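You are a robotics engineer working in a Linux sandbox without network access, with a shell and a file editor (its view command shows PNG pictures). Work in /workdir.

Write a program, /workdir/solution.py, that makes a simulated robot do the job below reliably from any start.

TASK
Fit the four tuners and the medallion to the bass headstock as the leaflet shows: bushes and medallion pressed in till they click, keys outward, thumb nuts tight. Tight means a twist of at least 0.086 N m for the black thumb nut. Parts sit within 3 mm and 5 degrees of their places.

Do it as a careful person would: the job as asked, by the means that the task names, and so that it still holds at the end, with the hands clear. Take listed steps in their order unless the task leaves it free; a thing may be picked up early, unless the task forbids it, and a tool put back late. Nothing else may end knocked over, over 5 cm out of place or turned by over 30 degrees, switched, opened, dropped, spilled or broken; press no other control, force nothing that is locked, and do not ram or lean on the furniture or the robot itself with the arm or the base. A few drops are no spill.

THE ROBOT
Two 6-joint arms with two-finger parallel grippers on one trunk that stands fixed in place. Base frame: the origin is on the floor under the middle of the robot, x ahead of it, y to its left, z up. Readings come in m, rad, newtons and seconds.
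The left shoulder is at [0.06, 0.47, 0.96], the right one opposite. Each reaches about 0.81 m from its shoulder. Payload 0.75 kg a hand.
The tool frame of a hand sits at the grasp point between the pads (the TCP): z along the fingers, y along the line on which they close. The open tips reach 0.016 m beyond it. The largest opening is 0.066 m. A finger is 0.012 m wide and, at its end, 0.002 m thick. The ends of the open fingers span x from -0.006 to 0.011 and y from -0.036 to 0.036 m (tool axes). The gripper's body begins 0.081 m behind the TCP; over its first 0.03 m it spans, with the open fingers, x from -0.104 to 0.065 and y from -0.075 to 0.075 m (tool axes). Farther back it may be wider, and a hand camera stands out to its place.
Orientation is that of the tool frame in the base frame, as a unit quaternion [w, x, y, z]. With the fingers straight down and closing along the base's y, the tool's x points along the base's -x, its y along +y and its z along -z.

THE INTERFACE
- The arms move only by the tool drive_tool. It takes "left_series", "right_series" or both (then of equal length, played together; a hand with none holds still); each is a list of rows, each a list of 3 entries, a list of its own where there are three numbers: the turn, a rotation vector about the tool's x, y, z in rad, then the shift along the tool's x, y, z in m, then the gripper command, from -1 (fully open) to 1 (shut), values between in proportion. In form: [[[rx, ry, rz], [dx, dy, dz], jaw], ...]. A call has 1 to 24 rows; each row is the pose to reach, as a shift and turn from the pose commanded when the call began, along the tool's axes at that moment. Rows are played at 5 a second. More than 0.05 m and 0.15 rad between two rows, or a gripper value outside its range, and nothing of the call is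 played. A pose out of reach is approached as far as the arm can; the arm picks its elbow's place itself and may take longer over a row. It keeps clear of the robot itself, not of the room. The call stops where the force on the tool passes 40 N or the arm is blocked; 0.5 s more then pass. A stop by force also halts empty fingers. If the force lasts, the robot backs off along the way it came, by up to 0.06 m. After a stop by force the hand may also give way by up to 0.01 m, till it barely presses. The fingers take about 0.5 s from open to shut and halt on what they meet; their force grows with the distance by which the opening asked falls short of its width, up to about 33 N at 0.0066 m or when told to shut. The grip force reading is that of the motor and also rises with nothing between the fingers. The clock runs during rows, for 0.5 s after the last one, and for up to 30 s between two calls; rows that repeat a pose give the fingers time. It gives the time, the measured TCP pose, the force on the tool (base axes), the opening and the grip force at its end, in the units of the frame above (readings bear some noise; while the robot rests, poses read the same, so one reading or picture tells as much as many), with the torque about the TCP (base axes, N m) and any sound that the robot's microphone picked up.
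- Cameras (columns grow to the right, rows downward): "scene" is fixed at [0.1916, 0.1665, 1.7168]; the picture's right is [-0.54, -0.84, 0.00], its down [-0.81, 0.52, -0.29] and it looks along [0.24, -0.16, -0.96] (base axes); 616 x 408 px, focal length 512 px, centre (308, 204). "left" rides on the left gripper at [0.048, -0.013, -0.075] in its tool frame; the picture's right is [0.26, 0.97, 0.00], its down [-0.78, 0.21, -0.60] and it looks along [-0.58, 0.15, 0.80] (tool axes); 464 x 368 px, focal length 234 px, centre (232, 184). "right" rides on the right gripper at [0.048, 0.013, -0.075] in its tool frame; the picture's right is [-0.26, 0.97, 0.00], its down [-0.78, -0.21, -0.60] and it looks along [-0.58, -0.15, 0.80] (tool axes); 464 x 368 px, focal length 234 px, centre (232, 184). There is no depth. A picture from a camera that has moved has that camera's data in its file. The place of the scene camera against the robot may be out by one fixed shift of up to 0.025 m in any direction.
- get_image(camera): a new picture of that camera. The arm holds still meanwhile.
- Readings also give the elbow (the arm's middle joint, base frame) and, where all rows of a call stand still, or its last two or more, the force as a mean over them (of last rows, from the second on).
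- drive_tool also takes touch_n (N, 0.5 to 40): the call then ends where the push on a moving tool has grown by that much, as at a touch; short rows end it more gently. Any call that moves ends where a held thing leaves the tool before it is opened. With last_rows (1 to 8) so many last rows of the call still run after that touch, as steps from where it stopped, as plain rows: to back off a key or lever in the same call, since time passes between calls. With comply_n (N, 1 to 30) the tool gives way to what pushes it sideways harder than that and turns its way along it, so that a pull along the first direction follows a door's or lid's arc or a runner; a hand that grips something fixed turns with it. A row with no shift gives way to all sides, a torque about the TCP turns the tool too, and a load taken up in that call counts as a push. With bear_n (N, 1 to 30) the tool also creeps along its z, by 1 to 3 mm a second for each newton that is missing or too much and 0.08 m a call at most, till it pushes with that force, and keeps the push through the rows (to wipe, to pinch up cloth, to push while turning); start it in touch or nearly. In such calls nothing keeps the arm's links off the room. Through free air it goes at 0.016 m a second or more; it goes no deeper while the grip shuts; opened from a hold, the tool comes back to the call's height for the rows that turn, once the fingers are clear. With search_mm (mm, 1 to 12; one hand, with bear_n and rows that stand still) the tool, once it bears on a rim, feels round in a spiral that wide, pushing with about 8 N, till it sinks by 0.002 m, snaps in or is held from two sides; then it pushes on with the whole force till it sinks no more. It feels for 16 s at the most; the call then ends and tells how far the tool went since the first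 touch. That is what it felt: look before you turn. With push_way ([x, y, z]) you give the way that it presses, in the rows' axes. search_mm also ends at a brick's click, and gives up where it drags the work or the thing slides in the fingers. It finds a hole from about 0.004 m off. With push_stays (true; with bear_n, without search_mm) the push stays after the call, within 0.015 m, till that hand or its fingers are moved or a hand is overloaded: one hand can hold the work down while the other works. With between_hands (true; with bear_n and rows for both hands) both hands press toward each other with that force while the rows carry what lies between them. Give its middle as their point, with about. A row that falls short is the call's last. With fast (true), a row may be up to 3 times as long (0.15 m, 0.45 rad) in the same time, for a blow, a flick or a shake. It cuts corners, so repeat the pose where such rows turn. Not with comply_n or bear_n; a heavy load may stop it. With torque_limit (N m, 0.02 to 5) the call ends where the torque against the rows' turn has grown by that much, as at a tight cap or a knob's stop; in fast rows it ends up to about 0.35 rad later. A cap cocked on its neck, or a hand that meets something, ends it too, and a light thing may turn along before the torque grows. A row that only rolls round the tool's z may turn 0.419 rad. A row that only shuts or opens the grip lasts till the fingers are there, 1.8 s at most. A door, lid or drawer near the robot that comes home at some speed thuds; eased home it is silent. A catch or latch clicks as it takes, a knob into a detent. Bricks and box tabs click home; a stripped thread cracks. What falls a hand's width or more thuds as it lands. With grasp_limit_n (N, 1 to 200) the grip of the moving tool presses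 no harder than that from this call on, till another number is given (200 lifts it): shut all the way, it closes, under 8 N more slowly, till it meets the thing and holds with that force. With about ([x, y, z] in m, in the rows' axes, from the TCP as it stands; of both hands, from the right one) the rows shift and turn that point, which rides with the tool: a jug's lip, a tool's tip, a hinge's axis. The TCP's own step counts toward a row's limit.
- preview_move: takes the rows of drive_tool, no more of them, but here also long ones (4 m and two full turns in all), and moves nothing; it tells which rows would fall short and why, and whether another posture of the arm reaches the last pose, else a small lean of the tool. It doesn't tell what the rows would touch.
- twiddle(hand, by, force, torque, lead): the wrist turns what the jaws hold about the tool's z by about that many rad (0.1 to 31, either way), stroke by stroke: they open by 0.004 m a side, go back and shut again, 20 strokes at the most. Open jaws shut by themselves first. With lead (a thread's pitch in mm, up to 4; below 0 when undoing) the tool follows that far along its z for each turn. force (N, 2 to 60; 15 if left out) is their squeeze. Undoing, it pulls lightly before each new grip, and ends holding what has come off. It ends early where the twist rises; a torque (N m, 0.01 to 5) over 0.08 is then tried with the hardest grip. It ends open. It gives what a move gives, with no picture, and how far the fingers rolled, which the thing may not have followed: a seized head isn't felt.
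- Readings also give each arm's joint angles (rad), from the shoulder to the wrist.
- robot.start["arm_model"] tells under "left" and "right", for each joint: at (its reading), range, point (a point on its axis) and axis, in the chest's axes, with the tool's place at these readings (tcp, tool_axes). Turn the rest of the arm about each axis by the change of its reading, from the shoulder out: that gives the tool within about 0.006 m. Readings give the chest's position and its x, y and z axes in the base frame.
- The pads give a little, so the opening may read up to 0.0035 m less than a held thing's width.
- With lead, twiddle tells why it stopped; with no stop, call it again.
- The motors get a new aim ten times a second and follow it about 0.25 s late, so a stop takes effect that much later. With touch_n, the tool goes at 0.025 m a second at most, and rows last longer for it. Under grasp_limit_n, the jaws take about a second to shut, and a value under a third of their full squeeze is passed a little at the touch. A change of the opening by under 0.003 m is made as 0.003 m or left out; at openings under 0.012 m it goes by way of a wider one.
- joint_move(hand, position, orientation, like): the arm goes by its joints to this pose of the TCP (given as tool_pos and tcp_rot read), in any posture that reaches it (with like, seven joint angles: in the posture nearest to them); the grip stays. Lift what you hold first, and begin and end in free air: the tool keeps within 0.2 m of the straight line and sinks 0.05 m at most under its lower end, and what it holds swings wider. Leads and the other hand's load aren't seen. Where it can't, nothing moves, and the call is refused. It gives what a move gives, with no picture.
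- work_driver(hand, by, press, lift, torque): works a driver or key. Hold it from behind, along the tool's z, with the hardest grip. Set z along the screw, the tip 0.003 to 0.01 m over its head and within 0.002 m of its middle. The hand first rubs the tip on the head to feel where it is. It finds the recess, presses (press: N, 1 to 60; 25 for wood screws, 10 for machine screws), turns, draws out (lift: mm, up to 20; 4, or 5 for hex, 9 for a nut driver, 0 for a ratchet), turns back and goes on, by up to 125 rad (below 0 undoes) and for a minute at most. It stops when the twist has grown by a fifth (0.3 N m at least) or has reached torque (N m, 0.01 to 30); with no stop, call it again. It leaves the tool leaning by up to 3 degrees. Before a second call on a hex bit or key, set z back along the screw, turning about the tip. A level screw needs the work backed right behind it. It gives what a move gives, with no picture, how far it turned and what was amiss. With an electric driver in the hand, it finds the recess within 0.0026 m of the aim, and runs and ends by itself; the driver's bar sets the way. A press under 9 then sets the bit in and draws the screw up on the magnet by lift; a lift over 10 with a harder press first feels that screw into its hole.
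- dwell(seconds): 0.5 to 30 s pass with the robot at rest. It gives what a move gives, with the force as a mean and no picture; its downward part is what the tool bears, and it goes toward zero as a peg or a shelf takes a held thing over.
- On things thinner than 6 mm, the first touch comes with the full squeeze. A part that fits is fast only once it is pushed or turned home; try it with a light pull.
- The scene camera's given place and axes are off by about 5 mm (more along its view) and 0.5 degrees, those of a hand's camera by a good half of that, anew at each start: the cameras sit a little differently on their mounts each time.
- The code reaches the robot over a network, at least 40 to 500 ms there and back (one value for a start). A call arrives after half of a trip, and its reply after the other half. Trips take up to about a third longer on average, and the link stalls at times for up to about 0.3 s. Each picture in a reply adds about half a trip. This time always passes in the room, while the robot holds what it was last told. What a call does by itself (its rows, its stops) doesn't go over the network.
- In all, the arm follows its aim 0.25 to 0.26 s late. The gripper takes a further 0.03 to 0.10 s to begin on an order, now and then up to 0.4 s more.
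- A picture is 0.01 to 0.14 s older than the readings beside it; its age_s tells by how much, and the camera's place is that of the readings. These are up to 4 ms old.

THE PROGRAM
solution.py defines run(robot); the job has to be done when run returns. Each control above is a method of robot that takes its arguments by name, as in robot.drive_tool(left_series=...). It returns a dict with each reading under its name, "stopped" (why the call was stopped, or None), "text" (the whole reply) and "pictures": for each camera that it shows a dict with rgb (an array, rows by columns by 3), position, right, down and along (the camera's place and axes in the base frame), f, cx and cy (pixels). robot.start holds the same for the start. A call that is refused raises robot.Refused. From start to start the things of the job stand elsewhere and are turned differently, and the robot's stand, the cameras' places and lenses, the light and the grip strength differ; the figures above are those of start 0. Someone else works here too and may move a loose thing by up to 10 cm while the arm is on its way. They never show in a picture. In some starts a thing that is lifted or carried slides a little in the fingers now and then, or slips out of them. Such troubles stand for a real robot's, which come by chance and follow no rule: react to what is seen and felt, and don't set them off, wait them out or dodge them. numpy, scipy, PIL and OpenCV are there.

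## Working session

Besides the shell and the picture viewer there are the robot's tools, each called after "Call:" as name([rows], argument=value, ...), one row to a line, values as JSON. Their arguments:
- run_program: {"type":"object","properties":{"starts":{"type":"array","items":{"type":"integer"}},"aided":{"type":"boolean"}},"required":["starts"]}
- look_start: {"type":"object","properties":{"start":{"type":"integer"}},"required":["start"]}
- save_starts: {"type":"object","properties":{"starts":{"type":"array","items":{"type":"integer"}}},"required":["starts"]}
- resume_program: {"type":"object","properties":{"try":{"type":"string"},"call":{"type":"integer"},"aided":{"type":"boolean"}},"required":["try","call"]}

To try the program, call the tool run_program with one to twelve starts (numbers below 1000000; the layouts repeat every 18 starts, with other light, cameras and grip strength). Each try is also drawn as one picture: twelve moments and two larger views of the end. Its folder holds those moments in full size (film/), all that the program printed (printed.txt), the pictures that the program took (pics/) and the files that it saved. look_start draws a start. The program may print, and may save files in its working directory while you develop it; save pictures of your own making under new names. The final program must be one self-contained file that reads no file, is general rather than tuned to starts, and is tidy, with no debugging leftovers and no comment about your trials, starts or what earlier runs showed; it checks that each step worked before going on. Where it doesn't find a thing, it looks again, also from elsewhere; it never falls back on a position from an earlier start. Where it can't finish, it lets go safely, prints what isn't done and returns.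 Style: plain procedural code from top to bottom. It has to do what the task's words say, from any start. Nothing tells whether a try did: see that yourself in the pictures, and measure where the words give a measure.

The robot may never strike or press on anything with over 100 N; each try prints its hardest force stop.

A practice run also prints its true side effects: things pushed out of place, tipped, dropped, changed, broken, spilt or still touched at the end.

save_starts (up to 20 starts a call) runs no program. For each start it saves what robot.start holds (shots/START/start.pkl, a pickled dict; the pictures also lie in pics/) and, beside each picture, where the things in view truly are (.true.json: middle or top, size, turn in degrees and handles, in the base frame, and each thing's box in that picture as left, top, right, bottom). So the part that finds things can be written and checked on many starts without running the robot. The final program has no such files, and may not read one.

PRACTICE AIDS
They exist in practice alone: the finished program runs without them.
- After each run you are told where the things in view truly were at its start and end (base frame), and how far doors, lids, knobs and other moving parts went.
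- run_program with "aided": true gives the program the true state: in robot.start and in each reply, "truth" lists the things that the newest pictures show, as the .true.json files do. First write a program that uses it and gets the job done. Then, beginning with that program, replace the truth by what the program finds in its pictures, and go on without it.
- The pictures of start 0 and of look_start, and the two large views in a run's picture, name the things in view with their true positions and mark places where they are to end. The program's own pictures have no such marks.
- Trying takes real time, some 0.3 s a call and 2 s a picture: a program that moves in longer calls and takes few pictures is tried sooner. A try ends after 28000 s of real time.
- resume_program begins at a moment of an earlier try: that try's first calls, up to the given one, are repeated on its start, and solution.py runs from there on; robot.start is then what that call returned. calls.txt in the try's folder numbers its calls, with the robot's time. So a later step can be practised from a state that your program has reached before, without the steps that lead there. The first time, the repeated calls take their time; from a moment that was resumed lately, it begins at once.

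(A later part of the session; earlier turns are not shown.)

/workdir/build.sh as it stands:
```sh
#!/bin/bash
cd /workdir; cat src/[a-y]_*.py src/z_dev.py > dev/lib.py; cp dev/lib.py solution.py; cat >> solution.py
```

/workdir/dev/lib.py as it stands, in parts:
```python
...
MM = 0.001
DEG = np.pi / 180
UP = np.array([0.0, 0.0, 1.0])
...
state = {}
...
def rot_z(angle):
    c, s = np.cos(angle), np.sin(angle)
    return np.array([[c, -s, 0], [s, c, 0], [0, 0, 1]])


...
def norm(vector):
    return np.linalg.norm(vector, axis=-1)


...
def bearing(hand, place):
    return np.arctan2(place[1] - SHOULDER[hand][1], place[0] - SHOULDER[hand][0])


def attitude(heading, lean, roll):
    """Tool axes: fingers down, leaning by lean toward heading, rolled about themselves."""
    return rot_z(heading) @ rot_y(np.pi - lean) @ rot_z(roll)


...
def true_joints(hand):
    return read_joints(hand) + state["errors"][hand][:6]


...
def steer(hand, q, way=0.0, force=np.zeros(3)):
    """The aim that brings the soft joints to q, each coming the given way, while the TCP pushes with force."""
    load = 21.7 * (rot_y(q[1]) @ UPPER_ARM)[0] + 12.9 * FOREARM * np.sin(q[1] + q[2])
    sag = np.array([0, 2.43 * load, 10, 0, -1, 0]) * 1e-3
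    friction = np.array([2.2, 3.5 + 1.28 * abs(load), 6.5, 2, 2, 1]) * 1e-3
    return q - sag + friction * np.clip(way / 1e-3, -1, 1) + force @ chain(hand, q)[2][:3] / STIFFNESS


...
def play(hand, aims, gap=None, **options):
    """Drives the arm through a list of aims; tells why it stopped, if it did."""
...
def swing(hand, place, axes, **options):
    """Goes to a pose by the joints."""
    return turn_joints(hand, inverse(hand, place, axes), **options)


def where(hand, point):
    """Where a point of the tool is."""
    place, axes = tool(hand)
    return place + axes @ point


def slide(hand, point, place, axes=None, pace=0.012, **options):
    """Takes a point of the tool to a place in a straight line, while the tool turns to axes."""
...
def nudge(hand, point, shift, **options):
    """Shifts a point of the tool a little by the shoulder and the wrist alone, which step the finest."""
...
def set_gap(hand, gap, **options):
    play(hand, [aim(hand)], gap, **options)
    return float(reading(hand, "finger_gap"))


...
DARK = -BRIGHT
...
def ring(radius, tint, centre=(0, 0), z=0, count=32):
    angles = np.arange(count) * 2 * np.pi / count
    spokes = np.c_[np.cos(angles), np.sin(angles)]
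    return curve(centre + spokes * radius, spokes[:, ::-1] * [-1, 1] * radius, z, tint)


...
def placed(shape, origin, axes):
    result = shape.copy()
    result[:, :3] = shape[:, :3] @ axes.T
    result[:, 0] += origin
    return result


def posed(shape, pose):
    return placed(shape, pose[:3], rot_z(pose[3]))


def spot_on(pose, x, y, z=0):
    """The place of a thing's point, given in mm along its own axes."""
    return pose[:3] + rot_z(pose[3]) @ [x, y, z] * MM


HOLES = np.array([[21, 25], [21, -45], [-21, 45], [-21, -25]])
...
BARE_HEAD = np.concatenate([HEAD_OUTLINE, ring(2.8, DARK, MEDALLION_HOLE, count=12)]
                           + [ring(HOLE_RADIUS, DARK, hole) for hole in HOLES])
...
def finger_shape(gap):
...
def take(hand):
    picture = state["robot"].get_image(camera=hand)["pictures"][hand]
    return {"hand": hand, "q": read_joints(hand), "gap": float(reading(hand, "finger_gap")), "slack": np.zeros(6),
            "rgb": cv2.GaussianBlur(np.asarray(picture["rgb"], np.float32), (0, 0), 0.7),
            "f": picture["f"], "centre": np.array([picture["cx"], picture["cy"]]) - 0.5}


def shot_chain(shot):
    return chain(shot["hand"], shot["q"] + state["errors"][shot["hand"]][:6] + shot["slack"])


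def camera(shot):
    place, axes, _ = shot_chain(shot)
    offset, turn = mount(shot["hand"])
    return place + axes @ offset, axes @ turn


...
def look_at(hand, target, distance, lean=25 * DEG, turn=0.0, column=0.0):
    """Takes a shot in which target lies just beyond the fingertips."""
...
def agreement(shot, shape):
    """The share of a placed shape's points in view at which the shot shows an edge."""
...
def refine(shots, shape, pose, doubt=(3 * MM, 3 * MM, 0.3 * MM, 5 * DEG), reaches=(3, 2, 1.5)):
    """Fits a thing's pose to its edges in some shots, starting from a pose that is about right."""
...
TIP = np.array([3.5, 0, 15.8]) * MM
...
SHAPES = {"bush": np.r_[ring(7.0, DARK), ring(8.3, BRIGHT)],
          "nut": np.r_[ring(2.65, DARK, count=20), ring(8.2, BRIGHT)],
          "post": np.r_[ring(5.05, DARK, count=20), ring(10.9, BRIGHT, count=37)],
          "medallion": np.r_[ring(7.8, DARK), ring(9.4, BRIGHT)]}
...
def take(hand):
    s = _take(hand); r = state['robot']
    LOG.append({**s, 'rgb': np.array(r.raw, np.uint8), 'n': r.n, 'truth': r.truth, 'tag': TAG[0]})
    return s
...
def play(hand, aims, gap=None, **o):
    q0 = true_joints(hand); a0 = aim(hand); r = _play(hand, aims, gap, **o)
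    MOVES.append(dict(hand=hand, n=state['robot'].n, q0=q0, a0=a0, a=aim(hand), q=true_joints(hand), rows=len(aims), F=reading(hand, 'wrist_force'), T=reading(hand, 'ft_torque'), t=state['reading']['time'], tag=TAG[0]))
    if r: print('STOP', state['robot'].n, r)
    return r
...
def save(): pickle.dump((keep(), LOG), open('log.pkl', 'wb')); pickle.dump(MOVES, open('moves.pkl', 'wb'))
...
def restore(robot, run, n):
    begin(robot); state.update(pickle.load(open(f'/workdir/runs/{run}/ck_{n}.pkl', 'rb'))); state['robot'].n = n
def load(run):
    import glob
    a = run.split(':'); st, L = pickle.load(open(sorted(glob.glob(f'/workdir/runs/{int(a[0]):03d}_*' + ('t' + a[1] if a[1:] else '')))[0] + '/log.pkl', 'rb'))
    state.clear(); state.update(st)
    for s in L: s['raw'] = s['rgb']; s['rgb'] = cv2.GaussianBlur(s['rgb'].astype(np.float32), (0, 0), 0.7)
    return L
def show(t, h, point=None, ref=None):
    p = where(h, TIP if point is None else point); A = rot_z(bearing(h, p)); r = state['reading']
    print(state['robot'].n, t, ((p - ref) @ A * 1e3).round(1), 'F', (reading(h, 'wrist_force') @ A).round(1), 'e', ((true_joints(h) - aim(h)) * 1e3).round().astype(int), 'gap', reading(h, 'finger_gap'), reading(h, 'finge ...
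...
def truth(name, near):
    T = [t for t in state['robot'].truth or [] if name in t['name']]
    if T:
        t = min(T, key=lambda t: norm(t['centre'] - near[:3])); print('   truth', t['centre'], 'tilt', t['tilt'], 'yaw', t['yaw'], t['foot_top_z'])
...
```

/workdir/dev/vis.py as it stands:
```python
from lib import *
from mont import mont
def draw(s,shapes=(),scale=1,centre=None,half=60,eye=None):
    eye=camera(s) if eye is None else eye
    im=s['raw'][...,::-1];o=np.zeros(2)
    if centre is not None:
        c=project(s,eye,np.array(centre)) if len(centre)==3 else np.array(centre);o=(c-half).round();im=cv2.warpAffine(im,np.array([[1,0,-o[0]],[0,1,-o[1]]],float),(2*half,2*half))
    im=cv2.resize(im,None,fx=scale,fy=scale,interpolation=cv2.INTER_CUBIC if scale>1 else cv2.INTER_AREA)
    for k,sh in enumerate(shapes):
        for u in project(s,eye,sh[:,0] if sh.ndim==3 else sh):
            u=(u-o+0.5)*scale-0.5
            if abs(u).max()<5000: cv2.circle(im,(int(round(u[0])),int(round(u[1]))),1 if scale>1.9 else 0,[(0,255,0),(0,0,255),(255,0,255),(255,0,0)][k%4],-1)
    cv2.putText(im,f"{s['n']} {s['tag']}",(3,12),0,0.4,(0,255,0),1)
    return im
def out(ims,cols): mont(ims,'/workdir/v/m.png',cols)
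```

Call:
resume_program(try="019_start2", call=238, aided=true)

```text
start 2: the program ran to its end; ended at 373 s after 25 calls; force stops 1, the hardest at 40 N; side effects: none; picture: runs/020_start2/film.png
truly, at the start (base frame, m): tuner plate middle [0.46, 0.117, 0.746], turned -120.0 degrees; geared string post middle [0.441, -0.069, 0.769], turned -90.0 degrees; tuner plate middle [0.453, 0.282, 0.746], turned -59.0 degrees; geared string post middle [0.441, -0.123, 0.769], turned -90.0 degrees; tuner plate middle [0.574, 0.203, 0.746], turned -89.0 degrees; geared string post middle [0.441, -0.177, 0.769], turned -90.0 degrees; tuner plate middle [0.614, 0.334, 0.746], turned -62.0 degrees; geared string post middle [0.441, -0.231, 0.769], turned -90.0 degrees; brass bush middle [0.361, 0.18, 0.757], turned -90.0 degrees; black thumb nut middle [0.361, -0.07, 0.766], turned -90.0 degrees; brass bush middle [0.354, 0.115, 0.757], turned -93.0 degrees; black thumb nut middle [0.361, -0.12, 0.766], turned -90.0 degrees; brass bush middle [0.361, 0.08, 0.757], turned -90.0 degrees; black thumb nut middle [0.361, -0.17, 0.766], turned -90.0 degrees; brass bush middle [0.361, 0.03, 0.757], turned -90.0 degrees; black thumb nut middle [0.361, -0.22, 0.766], turned -90.0 degrees
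truly, at the end (base frame, m): tuner plate middle [0.46, 0.117, 0.746], turned -120.0 degrees; geared string post middle [0.441, -0.069, 0.769], turned -90.0 degrees; tuner plate middle [0.453, 0.282, 0.746], turned -59.0 degrees; geared string post middle [0.441, -0.123, 0.769], turned -90.0 degrees; tuner plate middle [0.574, 0.203, 0.746], turned -89.0 degrees; geared string post middle [0.441, -0.177, 0.769], turned -90.0 degrees; tuner plate middle [0.614, 0.334, 0.746], turned -62.0 degrees; geared string post middle [0.441, -0.231, 0.769], turned -90.0 degrees; brass bush middle [0.512, 0.108, 0.78], turned -90.0 degrees; black thumb nut middle [0.361, -0.07, 0.766], turned -90.0 degrees; black thumb nut middle [0.361, -0.12, 0.766], turned -90.0 degrees; black thumb nut middle [0.361, -0.17, 0.766], turned -90.0 degrees; brass bush middle [0.554, 0.018, 0.781], turned -72.0 degrees; black thumb nut middle [0.361, -0.22, 0.766], turned -90.0 degrees; round blue medallion middle [0.361, -0.02, 0.757], turned -90.0 degrees; tuner leaflet middle [0.728, 0.058, 0.873], turned -90.0 degrees
240 over [-0.7 -0.1  9.9] F [-9.9 -0.9 -1. ] e [ 0 23  6  1  9  2] gap 0.0093 0.1  
241 over [-0.2 -0.4  6.4] F [-9.9 -1.2  0.2] e [ 0 25  6  0  6  2] gap 0.0093 0.1  
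242 over [0.7 0.3 6. ] F [-2.4  1.  -1.4] e [ 0 25  5  1  2 -1] gap 0.0093 0.1  
243 over [-0.1  0.6  5.7] F [-10.7  -1.1  -0.3] e [ 1 23  5  3  8  0] gap 0.0093 0.1  
244 press 6 0 [-1.1  2.1  5.2] F [4.3 0.3 3.1] e [ 2  5  2 -2 -7 -1] gap 0.0091 0.1  
   truth [0.554, 0.018, 0.782] tilt 7 yaw -72.0 [0.773, 0.79]
246 press 12 0 [-2.1  2.1  4.6] F [-1.  -0.7 11.8] e [  1 -11 -11  -9 -12   8] gap 0.009 0.0  
   truth [0.554, 0.018, 0.781] tilt 8 yaw -72.0 [0.773, 0.789]
248 press 18 0 [-2.4  2.3  4.6] F [ 9.3  0.3 17.7] e [  0 -29 -21 -12 -25  12] gap 0.009 0.0  
   truth [0.554, 0.018, 0.781] tilt 8 yaw -72.0 [0.773, 0.789]
250 press 24 0 [-2.6  2.3  4.7] F [ 7.5 -0.4 23. ] e [  0 -46 -34 -14 -31  10] gap 0.009 0.1  
   truth [0.554, 0.018, 0.781] tilt 8 yaw -72.0 [0.773, 0.789]
252 press 28 0 [-2.9  2.7  4.7] F [11.8 -0.6 28.6] e [  1 -58 -42 -18 -35  13] gap 0.0088 0.1  
   truth [0.554, 0.018, 0.781] tilt 8 yaw -72.0 [0.773, 0.789]
254 press 28 4 [-2.9  2.7  4.5] F [11.1  0.5 28.9] e [  0 -54 -37 -13 -27   5] gap 0.0086 0.1  
   truth [0.554, 0.018, 0.781] tilt 8 yaw -72.0 [0.773, 0.789]
256 press 28 -4 [-3.1  2.8  4.6] F [16.  -0.5 29. ] e [  0 -60 -47 -18 -46  13] gap 0.0085 0.1  
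   truth [0.554, 0.018, 0.781] tilt 9 yaw -72.0 [0.773, 0.789]
258 press 28 8 [-2.8  2.7  4.4] F [-5.8  0.  27. ] e [  0 -50 -35 -14 -16   4] gap 0.0083 0.1  
   truth [0.554, 0.018, 0.781] tilt 9 yaw -72.0 [0.773, 0.789]
260 press 28 -8 [-3.8  2.1  4.5] F [17.6 -0.1 28.1] e [  0 -63 -54 -21 -49  21] gap 0.0094 0.1  
   truth [0.554, 0.018, 0.78] tilt 8 yaw -72.0 [0.772, 0.788]
   truth [0.554, 0.018, 0.781] tilt 0 yaw -72.0 [0.774, 0.788]
```

```bash
cd /workdir/dev; python3 - <<'E'
from vis import *
L=load('19:2');H=state['head'];c=spot_on(H,*HOLES[1],4.5)
S=[s for s in L if s['n'] in(232,236)]+[s for s in load('20:2') if s['n'] in (245,249,253,261)]
out([draw(s,[posed(SHAPES['bush'],np.r_[c,0]),placed(finger_shape(s['gap']),*shot_chain(s)[:2])],5,c,40) for s in S],3)
E
```

```text
(no output)
```

View /workdir/v/m.png

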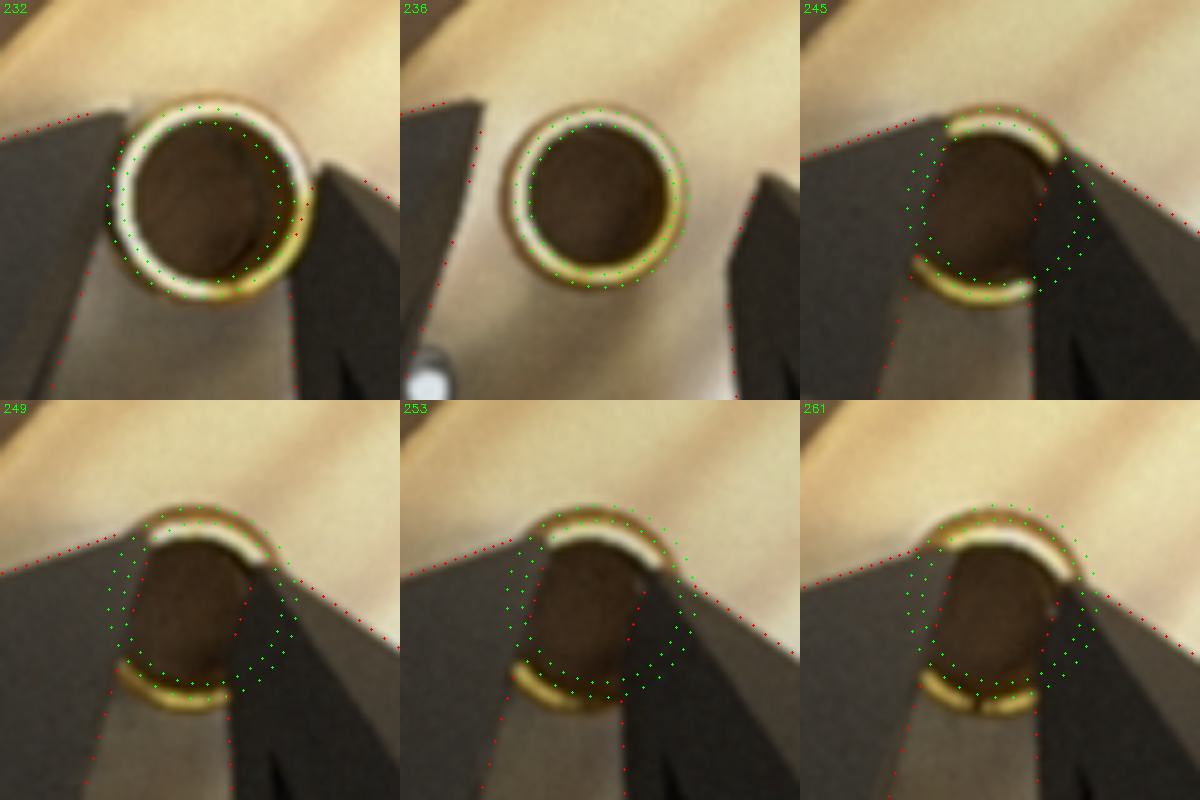

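```bash
cd /workdir; cat > dev/x.py <<'E'
def run(robot):
    restore(robot,'019_start2',238);H=state['head'];h='left';hole=spot_on(H,*HOLES[1])
    try:
        heel=np.array([-0.8,0,15.8])*MM;set_gap(h,0.0135)
        for i in range(12):
            m=hole+UP*0.0065-where(h,heel)
            if norm(m[:2])<0.4*MM and m[2]>-1*MM: break
            nudge(h,heel,m);show('over',h,heel,hole)
        out=rot_z(bearing(h,hole))[:,0];q=true_joints(h)
        for f,r in((6,0),(12,0),(18,0),(24,0),(28,0),(28,4),(28,-4),(28,8),(28,-8)):
            play(h,[steer(h,q,0,-UP*f+out*r)]*4);show('press %d %d'%(f,r),h,heel,hole)
            done='snap' in state['reading']['text']
            if done: print({k:v for k,v in state['reading'].items() if not k.startswith(('left','right','text'))})
            take(h);truth('bush',hole)
            if done: break
        slide(h,TIP,hole+UP*0.04);take(h);truth('bush',hole)
    finally: save()
E
./build.sh < dev/x.py
```

```text
(no output)
```

Call:
resume_program(try="019_start2", call=238, aided=true)

```text
start 2: the program ran to its end; ended at 371 s after 23 calls; force stops 0; side effects: none; picture: runs/021_start2/film.png
truly, at the start (base frame, m): tuner plate middle [0.46, 0.117, 0.746], turned -120.0 degrees; geared string post middle [0.441, -0.069, 0.769], turned -90.0 degrees; tuner plate middle [0.453, 0.282, 0.746], turned -59.0 degrees; geared string post middle [0.441, -0.123, 0.769], turned -90.0 degrees; tuner plate middle [0.574, 0.203, 0.746], turned -89.0 degrees; geared string post middle [0.441, -0.177, 0.769], turned -90.0 degrees; tuner plate middle [0.614, 0.334, 0.746], turned -62.0 degrees; geared string post middle [0.441, -0.231, 0.769], turned -90.0 degrees; brass bush middle [0.361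, 0.18, 0.757], turned -90.0 degrees; black thumb nut middle [0.361, -0.07, 0.766], turned -90.0 degrees; brass bush middle [0.354, 0.115, 0.757], turned -93.0 degrees; black thumb nut middle [0.361, -0.12, 0.766], turned -90.0 degrees; brass bush middle [0.361, 0.08, 0.757], turned -90.0 degrees; black thumb nut middle [0.361, -0.17, 0.766], turned -90.0 degrees; brass bush middle [0.361, 0.03, 0.757], turned -90.0 degrees; black thumb nut middle [0.361, -0.22, 0.766], turned -90.0 degrees
truly, at the end (base frame, m): tuner plate middle [0.46, 0.117, 0.746], turned -120.0 degrees; geared string post middle [0.441, -0.069, 0.769], turned -90.0 degrees; tuner plate middle [0.453, 0.282, 0.746], turned -59.0 degrees; geared string post middle [0.441, -0.123, 0.769], turned -90.0 degrees; tuner plate middle [0.574, 0.203, 0.746], turned -89.0 degrees; geared string post middle [0.441, -0.177, 0.769], turned -90.0 degrees; tuner plate middle [0.614, 0.334, 0.746], turned -62.0 degrees; geared string post middle [0.441, -0.231, 0.769], turned -90.0 degrees; brass bush middle [0.512, 0.108, 0.78], turned -90.0 degrees; black thumb nut middle [0.361, -0.07, 0.766], turned -90.0 degrees; black thumb nut middle [0.361, -0.12, 0.766], turned -90.0 degrees; brass bush middle [0.512, 0.038, 0.78], turned -81.0 degrees; black thumb nut middle [0.361, -0.17, 0.766], turned -90.0 degrees; brass bush middle [0.554, 0.018, 0.781], turned -70.0 degrees; black thumb nut middle [0.361, -0.22, 0.766], turned -90.0 degrees; round blue medallion middle [0.361, -0.02, 0.757], turned -90.0 degrees
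240 over [-0.6 -0.2  6.2] F [ 1.3 -0.2 -1.7] e [ 1 24 10 -3  2  4] gap 0.0138 0.1  
241 over [-0.4 -0.   6.4] F [-2.  -0.5 -0.7] e [ 0 24 10  1  2 -1] gap 0.0138 0.1  
242 press 6 0 [-1.5  1.   4.9] F [2.5 0.7 5.1] e [ 1  7  1 -2 -7  0] gap 0.0139 0.8  
   truth [0.554, 0.018, 0.781] tilt 5 yaw -78.0 [0.773, 0.789]
244 press 12 0 [-2.7  1.   3.8] F [ 4.2 -0.1 12.9] e [  3 -10  -8 -10 -11  12] gap 0.0138 0.7  
   truth [0.554, 0.018, 0.781] tilt 7 yaw -75.0 [0.772, 0.789]
246 press 18 0 [-2.9  1.1  3.9] F [ 1.1  0.3 18.2] e [  2 -28 -20 -10 -18  11] gap 0.0141 0.9  
   truth [0.554, 0.018, 0.781] tilt 7 yaw -74.0 [0.773, 0.789]
248 press 24 0 [-3.1  1.2  3.9] F [ 7.2  0.4 25.5] e [  2 -46 -30 -12 -26  14] gap 0.0141 1.9  
   truth [0.554, 0.018, 0.781] tilt 7 yaw -75.0 [0.773, 0.789]
250 press 28 0 [-3.3  1.2  3.9] F [ 5.3 -0.3 28.1] e [  2 -58 -38 -14 -30  20] gap 0.0142 1.4  
   truth [0.554, 0.018, 0.781] tilt 8 yaw -74.0 [0.773, 0.789]
252 press 28 4 [-3.2  1.2  3.7] F [ 7.2  1.9 29.5] e [  1 -55 -32  -7 -22  21] gap 0.0141 0.8  
   truth [0.554, 0.018, 0.781] tilt 8 yaw -74.0 [0.772, 0.789]
254 press 28 -4 [-3.5  1.2  3.9] F [19.3  0.3 31.7] e [  2 -61 -42 -15 -40  24] gap 0.0142 1.6  
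   truth [0.554, 0.018, 0.781] tilt 7 yaw -74.0 [0.772, 0.789]
256 press 28 8 [-2.9  1.2  3.8] F [-3.8  1.  30.2] e [  2 -52 -27 -12 -13  22] gap 0.0139 0.4  
   truth [0.554, 0.018, 0.781] tilt 7 yaw -74.0 [0.773, 0.789]
258 press 28 -8 [-3.6  0.9  4.1] F [16.5 -0.3 28.6] e [  1 -62 -54 -14 -41  32] gap 0.0147 3.9  
   truth [0.554, 0.018, 0.781] tilt 8 yaw -74.0 [0.772, 0.789]
   truth [0.554, 0.018, 0.781] tilt 0 yaw -70.0 [0.774, 0.788]
```

```bash
cd /workdir/dev; python3 - <<'E'
from vis import *
ims=[]
for r in ('20:2','21:2'):
    L=load(r);H=state['head'];c=spot_on(H,*HOLES[1],4.8);A=rot_z(bearing('left',c))
    for s in L:
        H2=refine([s],BARE_HEAD,H,(3*MM,3*MM,0.3*MM,.2*DEG),(6,4,2,2));c2=spot_on(H2,*HOLES[1],4.8)
        b=refine([s],SHAPES['bush'],np.r_[c2,0],reaches=(4,3,2))
        print(s['n'],'head',(c2-c)@A*1e3,'bush-head',(b[:3]-c2)@A*1e3, round(agreement(s,posed(BARE_HEAD,H2)),2))
        if r=='21:2' and s['n'] in(243,247,263): ims.append(draw(s,[posed(SHAPES['bush'],b),posed(BARE_HEAD,H)],2,(232,115),115))
out(ims,3)
E
```

```text
245 head [ 0.35 -0.01 -0.13] bush-head [-0.72  1.16 -0.26] 0.15
247 head [ 0.39 -0.23 -0.1 ] bush-head [-1.15  0.82 -0.29] 0.15
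249 head [ 0.17 -0.01 -0.08] bush-head [-1.15  0.76 -0.26] 0.15
251 head [ 0.05 -0.05 -0.09] bush-head [-1.12  0.95 -0.2 ] 0.16
253 head [-0.13  0.3  -0.06] bush-head [-1.25  0.81 -0.1 ] 0.19
255 head [-0.06  0.36 -0.08] bush-head [-1.25  0.74 -0.11] 0.17
257 head [-0.15  0.42  0.06] bush-head [-1.32  0.79 -0.02] 0.2
259 head [0.08 0.34 0.06] bush-head [-1.28  0.72 -0.02] 0.2
261 head [-0.35  0.46  0.43] bush-head [-1.08  0.85 -0.41] 0.25
263 head [-0.12  1.    1.3 ] bush-head [ 0.54 -0.78 -0.06] 0.2
243 head [0.43 0.11 0.05] bush-head [-0.24  1.04 -0.38] 0.22
245 head [0.13 0.06 0.04] bush-head [-0.43  1.28 -0.38] 0.3
247 head [0.06 0.17 0.18] bush-head [-0.46  1.28 -0.4 ] 0.29
249 head [-0.1   0.38  0.24] bush-head [-0.47  1.31 -0.29] 0.3
251 head [-0.17  0.37  0.33] bush-head [-0.55  1.36 -0.26] 0.3
253 head [0.02 0.33 0.27] bush-head [-0.56  1.27 -0.47] 0.28
255 head [-0.23  0.47  0.37] bush-head [-0.61  1.3  -0.29] 0.28
257 head [0.04 0.34 0.17] bush-head [-0.44  1.23 -0.43] 0.27
259 head [-0.26  0.44  0.53] bush-head [-0.5   1.25 -0.43] 0.29
261 head [-0.03 -0.03 -0.06] bush-head [ 0.18 -0.02 -0.08] 0.33
```

View /workdir/v/m.png

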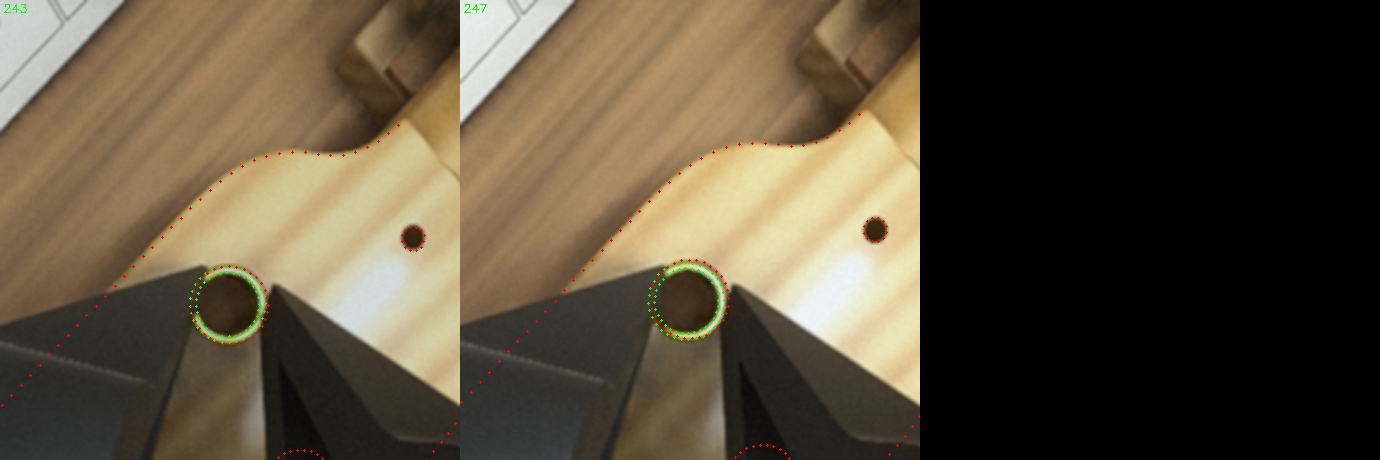

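```bash
cd /workdir/dev; python3 - <<'E'
from vis import *
ims=[]
L=load('21:2');H=state['head'];c=spot_on(H,*HOLES[1],4.8)
print([t for t in L[1]['truth'] if 'bush' in t['name']])
for s in L:
    if s['n'] in(243,247):
        P,A,_=shot_chain(s);g=s['gap']/2/MM;print(A[:,1])
        tips=np.array([(x,y*k,15.8) for x in(-1.1,8.1) for y in(g,g+2) for k in(1,-1)])*MM@A.T+P
        s['raw']=(255*(s['raw']/255.)**0.6).astype(np.uint8)
        ims.append(draw(s,[tips,posed(ring(8.85,DARK),np.r_[c,0])],9,c,32))
out(ims,2)
E
```

```text
[{'name': 'brass bush', 'centre': [0.512, 0.108, 0.78], 'size': [0.018, 0.017, 0.014], 'yaw': -90.0, 'tilt': 0, 'foot_top_z': [0.773, 0.787]}, {'name': 'brass bush', 'centre': [0.554, 0.018, 0.781], 'size': [0.018, 0.017, 0.014], 'yaw': -75.0, 'tilt': 7, 'foot_top_z': [0.772, 0.789]}]
[-0.86 -0.5   0.01]
[-0.87 -0.49  0.  ]
```

View /workdir/v/m.png

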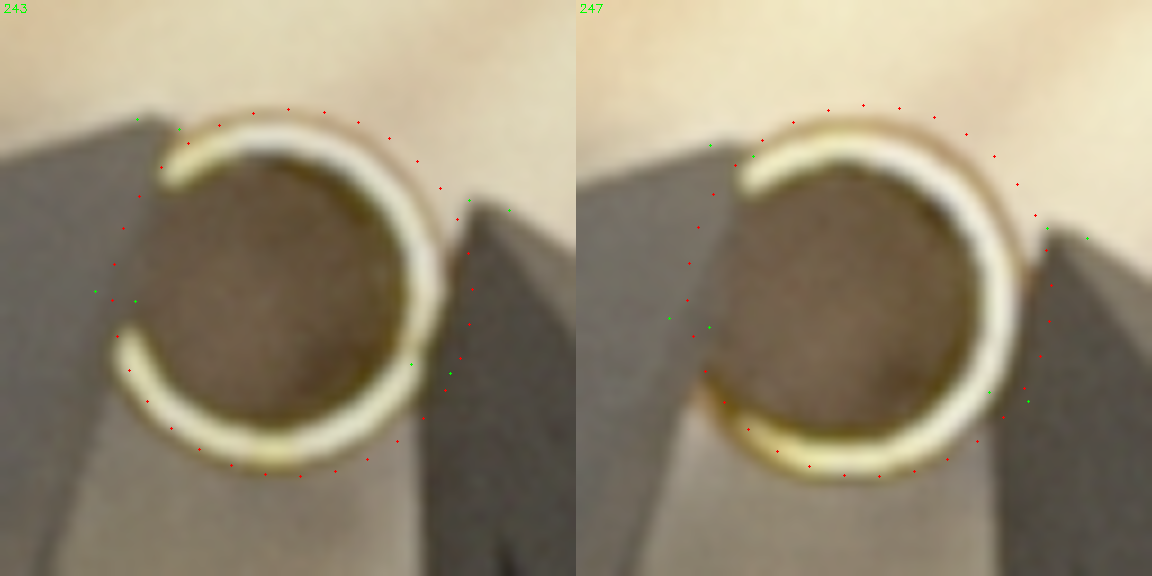

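```bash
cd /workdir; cat > dev/x.py <<'E'
def run(robot):
    restore(robot,'019_start2',238);H=state['head'];h='left';hole=spot_on(H,*HOLES[1])
    try:
        heel=np.array([-0.5,0,15.8])*MM;set_gap(h,0.0115)
        for i in range(12):
            m=hole+UP*0.0055-where(h,heel)
            if norm(m[:2])<0.4*MM and m[2]>-1*MM: break
            nudge(h,heel,m);show('over',h,heel,hole)
        out=rot_z(bearing(h,hole))[:,0];q=true_joints(h)
        for f,r in((1,0),(6,0),(12,0),(18,0),(22,0),(22,4),(22,-4),(22,8),(22,-8)):
            play(h,[steer(h,q,np.eye(6)[1],-UP*f+out*r)]*4);show('press %d %d'%(f,r),h,heel,hole)
            done='snap' in state['reading']['text']
            if done: print({k:v for k,v in state['reading'].items() if not k.startswith(('left','right','text'))})
            take(h);truth('bush',hole)
            if done: break
        slide(h,TIP,hole+UP*0.04);take(h);truth('bush',hole)
    finally: save()
E
./build.sh < dev/x.py
```

```text
(no output)
```

Call:
resume_program(try="019_start2", call=238, aided=true)

```text
start 2: the program ran to its end; ended at 357 s after 11 calls; force stops 0; side effects: none; picture: runs/022_start2/film.png
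truly, at the start (base frame, m): tuner plate middle [0.46, 0.117, 0.746], turned -120.0 degrees; geared string post middle [0.441, -0.069, 0.769], turned -90.0 degrees; tuner plate middle [0.453, 0.282, 0.746], turned -59.0 degrees; geared string post middle [0.441, -0.123, 0.769], turned -90.0 degrees; tuner plate middle [0.574, 0.203, 0.746], turned -89.0 degrees; geared string post middle [0.441, -0.177, 0.769], turned -90.0 degrees; tuner plate middle [0.614, 0.334, 0.746], turned -62.0 degrees; geared string post middle [0.441, -0.231, 0.769], turned -90.0 degrees; brass bush middle [0.361, 0.18, 0.757], turned -90.0 degrees; black thumb nut middle [0.361, -0.07, 0.766], turned -90.0 degrees; brass bush middle [0.354, 0.115, 0.757], turned -93.0 degrees; black thumb nut middle [0.361, -0.12, 0.766], turned -90.0 degrees; brass bush middle [0.361, 0.08, 0.757], turned -90.0 degrees; black thumb nut middle [0.361, -0.17, 0.766], turned -90.0 degrees; brass bush middle [0.361, 0.03, 0.757], turned -90.0 degrees; black thumb nut middle [0.361, -0.22, 0.766], turned -90.0 degrees
truly, at the end (base frame, m): tuner plate middle [0.46, 0.117, 0.746], turned -120.0 degrees; geared string post middle [0.441, -0.069, 0.769], turned -90.0 degrees; tuner plate middle [0.453, 0.282, 0.746], turned -59.0 degrees; geared string post middle [0.441, -0.123, 0.769], turned -90.0 degrees; tuner plate middle [0.574, 0.203, 0.746], turned -89.0 degrees; geared string post middle [0.441, -0.177, 0.769], turned -90.0 degrees; tuner plate middle [0.614, 0.334, 0.746], turned -62.0 degrees; geared string post middle [0.441, -0.231, 0.769], turned -90.0 degrees; brass bush middle [0.512, 0.108, 0.78], turned -90.0 degrees; black thumb nut middle [0.361, -0.07, 0.766], turned -90.0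 degrees; black thumb nut middle [0.361, -0.12, 0.766], turned -90.0 degrees; brass bush middle [0.512, 0.038, 0.78], turned -81.0 degrees; black thumb nut middle [0.361, -0.17, 0.766], turned -90.0 degrees; brass bush middle [0.554, 0.018, 0.78], turned -81.0 degrees; black thumb nut middle [0.361, -0.22, 0.766], turned -90.0 degrees; round blue medallion middle [0.361, -0.02, 0.757], turned -90.0 degrees
th': [{'name': 'tuner plate', 'centre': [0.46, 0.117, 0.746], 'size': [0.065, 0.078, 0.012], 'yaw': -120.0, 'tilt': 0, 'foot_top_z': [0.74, 0.753]}, {'name': 'geared string post', 'centre': [0.441, -0.069, 0.769], 'size': [0.023, 0.023, 0.051], 'yaw': -90.0, 'tilt': 0, 'foot_top_z': [0.743, 0.794]}, {'name': 'tuner plate', 'centre': [0.453, 0.282, 0.746], 'size': [0.065, 0.078, 0.012], 'yaw': -59.0, 'tilt': 0, 'foot_top_z': [0.74, 0.753]}, {'name': 'geared string post', 'centre': [0.441, -0.123, 0.769], 'size': [0.023, 0.023, 0.051], 'yaw': -90.0, 'tilt': 0, 'foot_top_z': [0.743, 0.794]}, {'name': 'tuner plate', 'centre': [0.574, 0.203, 0.746], 'size': [0.065, 0.078, 0.012], 'yaw': -89.0, 'tilt': 0, 'foot_top_z': [0.74, 0.753]}, {'name': 'geared string post', 'centre': [0.441, -0.177, 0.769], 'size': [0.023, 0.023, 0.051], 'yaw': -90.0, 'tilt': 0, 'foot_top_z': [0.743, 0.794]}, {'name': 'tuner plate', 'centre': [0.614, 0.334, 0.746], 'size': [0.065, 0.078, 0.012], 'yaw': -62.0, 'tilt': 0, 'foot_top_z': [0.74, 0.753]}, {'name': 'geared string post', 'centre': [0.441, -0.231, 0.769], 'size': [0.023, 0.023, 0.051], 'yaw': -90.0, 'tilt': 0, 'foot_top_z': [0.743, 0.794]}, {'name': 'brass bush', 'centre': [0.512, 0.108, 0.78], 'size': [0.018, 0.017, 0.014], 'yaw': -90.0, 'tilt': 0, 'foot_top_z': [0.773, 0.787]}, {'name': 'black thumb nut', 'centre': [0.361, -0.07, 0.766], 'size':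 [0.018, 0.017, 0.019], 'yaw': -90.0, 'tilt': 0, 'foot_top_z': [0.757, 0.776]}, {'name': 'black thumb nut', 'centre': [0.361, -0.12, 0.766], 'size': [0.018, 0.017, 0.019], 'yaw': -90.0, 'tilt': 0, 'foot_top_z': [0.757, 0.776]}, {'name': 'black thumb nut', 'centre': [0.361, -0.17, 0.766], 'size': [0.018, 0.017, 0.019], 'yaw': -90.0, 'tilt': 0, 'foot_top_z': [0.757, 0.776]}, {'name': 'brass bush', 'centre': [0.554, 0.018, 0.78], 'size': [0.018, 0.017, 0.014], 'yaw': -81.0, 'tilt': 0, 'foot_top_z': [0.773, 0.787]}, {'name': 'black thumb nut', 'centre': [0.361, -0.22, 0.766], 'size': [0.018, 0.017, 0.019], 'yaw': -90.0, 'tilt': 0, 'foot_top_z': [0.757, 0.776]}, {'name': 'round blue medallion', 'centre': [0.361, -0.02, 0.757], 'size': [0.019, 0.019, 0.011], 'yaw': -90.0, 'tilt': 0, 'foot_top_z': [0.751, 0.762]}, {'name': 'tuner leaflet', 'centre': [0.728, 0.058, 0.873], 'size': [0.42, 0.193, 0.265], 'yaw': -90.0, 'tilt': 0, 'foot_top_z': [0.74, 1.005]}], 'pictures': {}}
   truth [0.554, 0.018, 0.78] tilt 0 yaw -81.0 [0.773, 0.787]
   truth [0.554, 0.018, 0.78] tilt 0 yaw -81.0 [0.773, 0.787]
```

```bash
cd /workdir; cut -c1-220 runs/022_start2/printed.txt; cd dev; python3 - <<'E'
from vis import *
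L=load('10:2')
for s in L[18:]: print(s['n'],s['hand'],s['tag'],camera(s)[0].round(3),end=' | ')
print([t for t in L[20]['truth'] if 'plate' in t['name']])
E
```

```text
240 over [0.3 0.2 6.7] F [ 6.2  0.  -1.2] e [ 1 23  9 -2 -1 10] gap 0.0117 0.1  
241 over [-0.2 -0.1  5.7] F [-6.5 -0.8 -0.2] e [ 0 24  9 -1  2  1] gap 0.0117 0.1  
242 press 1 0 [-0.2 -0.1  5.6] F [-5.9 -1.2  4.4] e [ 0  5  8 -1 -2  0] gap 0.0117 0.5  
   truth [0.554, 0.018, 0.781] tilt 0 yaw -81.0 [0.774, 0.788]
244 press 6 0 [-0.2  0.1  4.9] F [-10.1  -1.2  10.2] e [ 1 -7 -4 -6 -7  3] gap 0.0117 0.1  
   truth [0.554, 0.018, 0.781] tilt 2 yaw -81.0 [0.774, 0.788]
246 press 12 0 [-0.4  0.1  4.2] F [-5.3 -0.5 16.8] e [  1 -24 -15 -12 -15   5] gap 0.0117 0.1  heard: snap
{'stopped': None, 'time': 354.3, 'chest position': [-0.0001, -0.0001, 0.96], 'chest axes': [[1.0, 0.0, 0.0002], [0.0, 1.0, 0.0001], [-0.0002, -0.0001, 1.0]], 'heard': 'snap', 'stops so far': '1, the hardest at 40 N', 'tr
   truth [0.554, 0.018, 0.78] tilt 0 yaw -81.0 [0.773, 0.787]
   truth [0.554, 0.018, 0.78] tilt 0 yaw -81.0 [0.773, 0.787]
45 left over [0.56 0.22 0.98] | 47 left over [0.43 0.18 0.98] | 49 left over [0.37 0.1  0.99] | 51 left bush [0.36 0.05 0.89] | 53 left bush [0.37 0.07 0.88] | 55 left bush [0.37 0.12 0.9 ] | 57 left bush [0.38 0.16 0.89] | 60 right over [ 0.39 -0.25  1.  ] | 62 right over [ 0.39 -0.1   0.99] | 64 right med [ 0.37 -0.04  0.9 ] | 66 right nut [ 0.38 -0.1   0.9 ] | 68 right nut [ 0.36 -0.24  0.91] | 70 right post [ 0.42 -0.26  0.93] | 72 right post [ 0.45 -0.13  0.93] | [{'name': 'tuner plate', 'centre': [0.46, 0.117, 0.746], 'size': [0.065, 0.078, 0.012], 'yaw': -120.0, 'tilt': 0, 'foot_top_z': [0.74, 0.753]}, {'name': 'tuner plate', 'centre': [0.453, 0.282, 0.746], 'size': [0.065, 0.078, 0.012], 'yaw':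 -59.0, 'tilt': 0, 'foot_top_z': [0.74, 0.753]}, {'name': 'tuner plate', 'centre': [0.574, 0.203, 0.746], 'size': [0.065, 0.078, 0.012], 'yaw': -89.0, 'tilt': 0, 'foot_top_z': [0.74, 0.753]}, {'name': 'tuner plate', 'centre': [0.614, 0.334, 0.746], 'size': [0.065, 0.078, 0.012], 'yaw': -62.0, 'tilt': 0, 'foot_top_z': [0.74, 0.753]}]
```

```bash
cd /workdir/dev; python3 - <<'E'
from vis import *
ims=[]
L=load('10:2')
ims+=[draw(s,[],1.5) for s in L if s['n'] in(45,47)]
L=load('10:8')
ims+=[draw(s,[],1.5) for s in L if s['tag']=='over'][:2]
out(ims,2)
E
```

```text
(no output)
```

View /workdir/v/m.png

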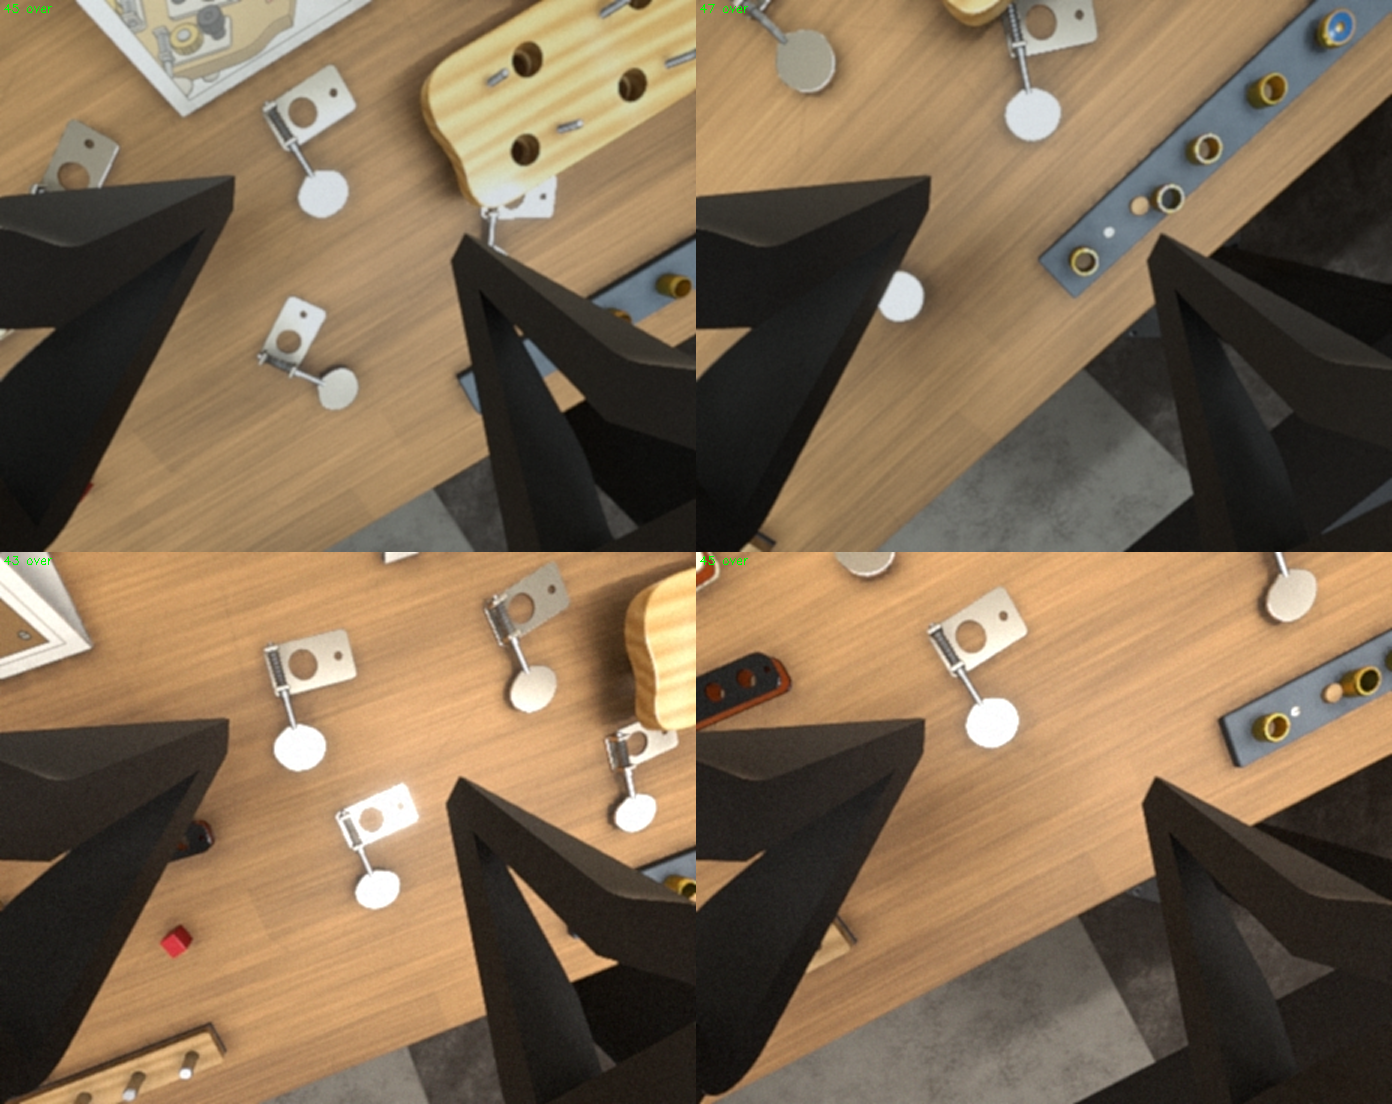

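```bash
cd /workdir; cat > dev/x.py <<'E'
def run(robot):
    restore(robot,'019_start2',49);H=state['head'];h='left'
    try:
        p=np.array([0.458,0.278,0.747])
        look_at(h,p,0.12,25*DEG);look_at(h,p,0.115,10*DEG)
        for roll,lean in((130,10),(90,10),(45,10),(0,10),(0,35),(-45,10),(-90,10),(-135,10)):
            R=attitude(bearing(h,p),lean*DEG,roll*DEG*np.sign(true_joints(h)[5]) if roll==130 else roll*DEG*sg)
            if roll==130: sg=np.sign(true_joints(h)[5])
            off=R[:,0]*[1,1,0];off/=norm(off)
            swing(h,p+UP*0.018-R@TIP+off*0.01,R);take(h)
    finally: save()
E
./build.sh < dev/x.py
```

```text
(no output)
```

Call:
resume_program(try="019_start2", call=49, aided=true)

```text
start 2: the program ran to its end; ended at 107 s after 20 calls; force stops 0; side effects: none; picture: runs/023_start2/film.png
truly, at the start (base frame, m): tuner plate middle [0.46, 0.117, 0.746], turned -120.0 degrees; geared string post middle [0.441, -0.069, 0.769], turned -90.0 degrees; tuner plate middle [0.453, 0.282, 0.746], turned -59.0 degrees; geared string post middle [0.441, -0.123, 0.769], turned -90.0 degrees; tuner plate middle [0.574, 0.203, 0.746], turned -89.0 degrees; geared string post middle [0.441, -0.177, 0.769], turned -90.0 degrees; tuner plate middle [0.614, 0.334, 0.746], turned -62.0 degrees; geared string post middle [0.441, -0.231, 0.769], turned -90.0 degrees; brass bush middle [0.361, 0.18, 0.757], turned -90.0 degrees; black thumb nut middle [0.361, -0.07, 0.766], turned -90.0 degrees; brass bush middle [0.354, 0.115, 0.757], turned -93.0 degrees; black thumb nut middle [0.361, -0.12, 0.766], turned -90.0 degrees; brass bush middle [0.361, 0.08, 0.757], turned -90.0 degrees; black thumb nut middle [0.361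, -0.17, 0.766], turned -90.0 degrees; brass bush middle [0.361, 0.03, 0.757], turned -90.0 degrees; black thumb nut middle [0.361, -0.22, 0.766], turned -90.0 degrees
truly, at the end (base frame, m): tuner plate middle [0.46, 0.117, 0.746], turned -120.0 degrees; geared string post middle [0.441, -0.069, 0.769], turned -90.0 degrees; tuner plate middle [0.453, 0.282, 0.746], turned -59.0 degrees; geared string post middle [0.441, -0.123, 0.769], turned -90.0 degrees; tuner plate middle [0.574, 0.203, 0.746], turned -89.0 degrees; geared string post middle [0.441, -0.177, 0.769], turned -90.0 degrees; tuner plate middle [0.614, 0.334, 0.746], turned -62.0 degrees; geared string post middle [0.441, -0.231, 0.769], turned -90.0 degrees; brass bush middle [0.361, 0.18, 0.757], turned -90.0 degrees; black thumb nut middle [0.361, -0.07, 0.766], turned -90.0 degrees; brass bush middle [0.354, 0.115, 0.757], turned -93.0 degrees; black thumb nut middle [0.361, -0.12, 0.766], turned -90.0 degrees; brass bush middle [0.361, 0.08, 0.757], turned -90.0 degrees; black thumb nut middle [0.361, -0.17, 0.766], turned -90.0 degrees; brass bush middle [0.361, 0.03, 0.757], turned -90.0 degrees; black thumb nut middle [0.361, -0.22, 0.766], turned -90.0 degrees
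```

```bash
cd /workdir/dev; python3 - <<'E'
from vis import *
L=load('23:2')
out([draw(s,[],2,[0.458,0.278,0.747],115) for s in L[:1]+L[2:]],3)
E
```

```text
(no output)
```

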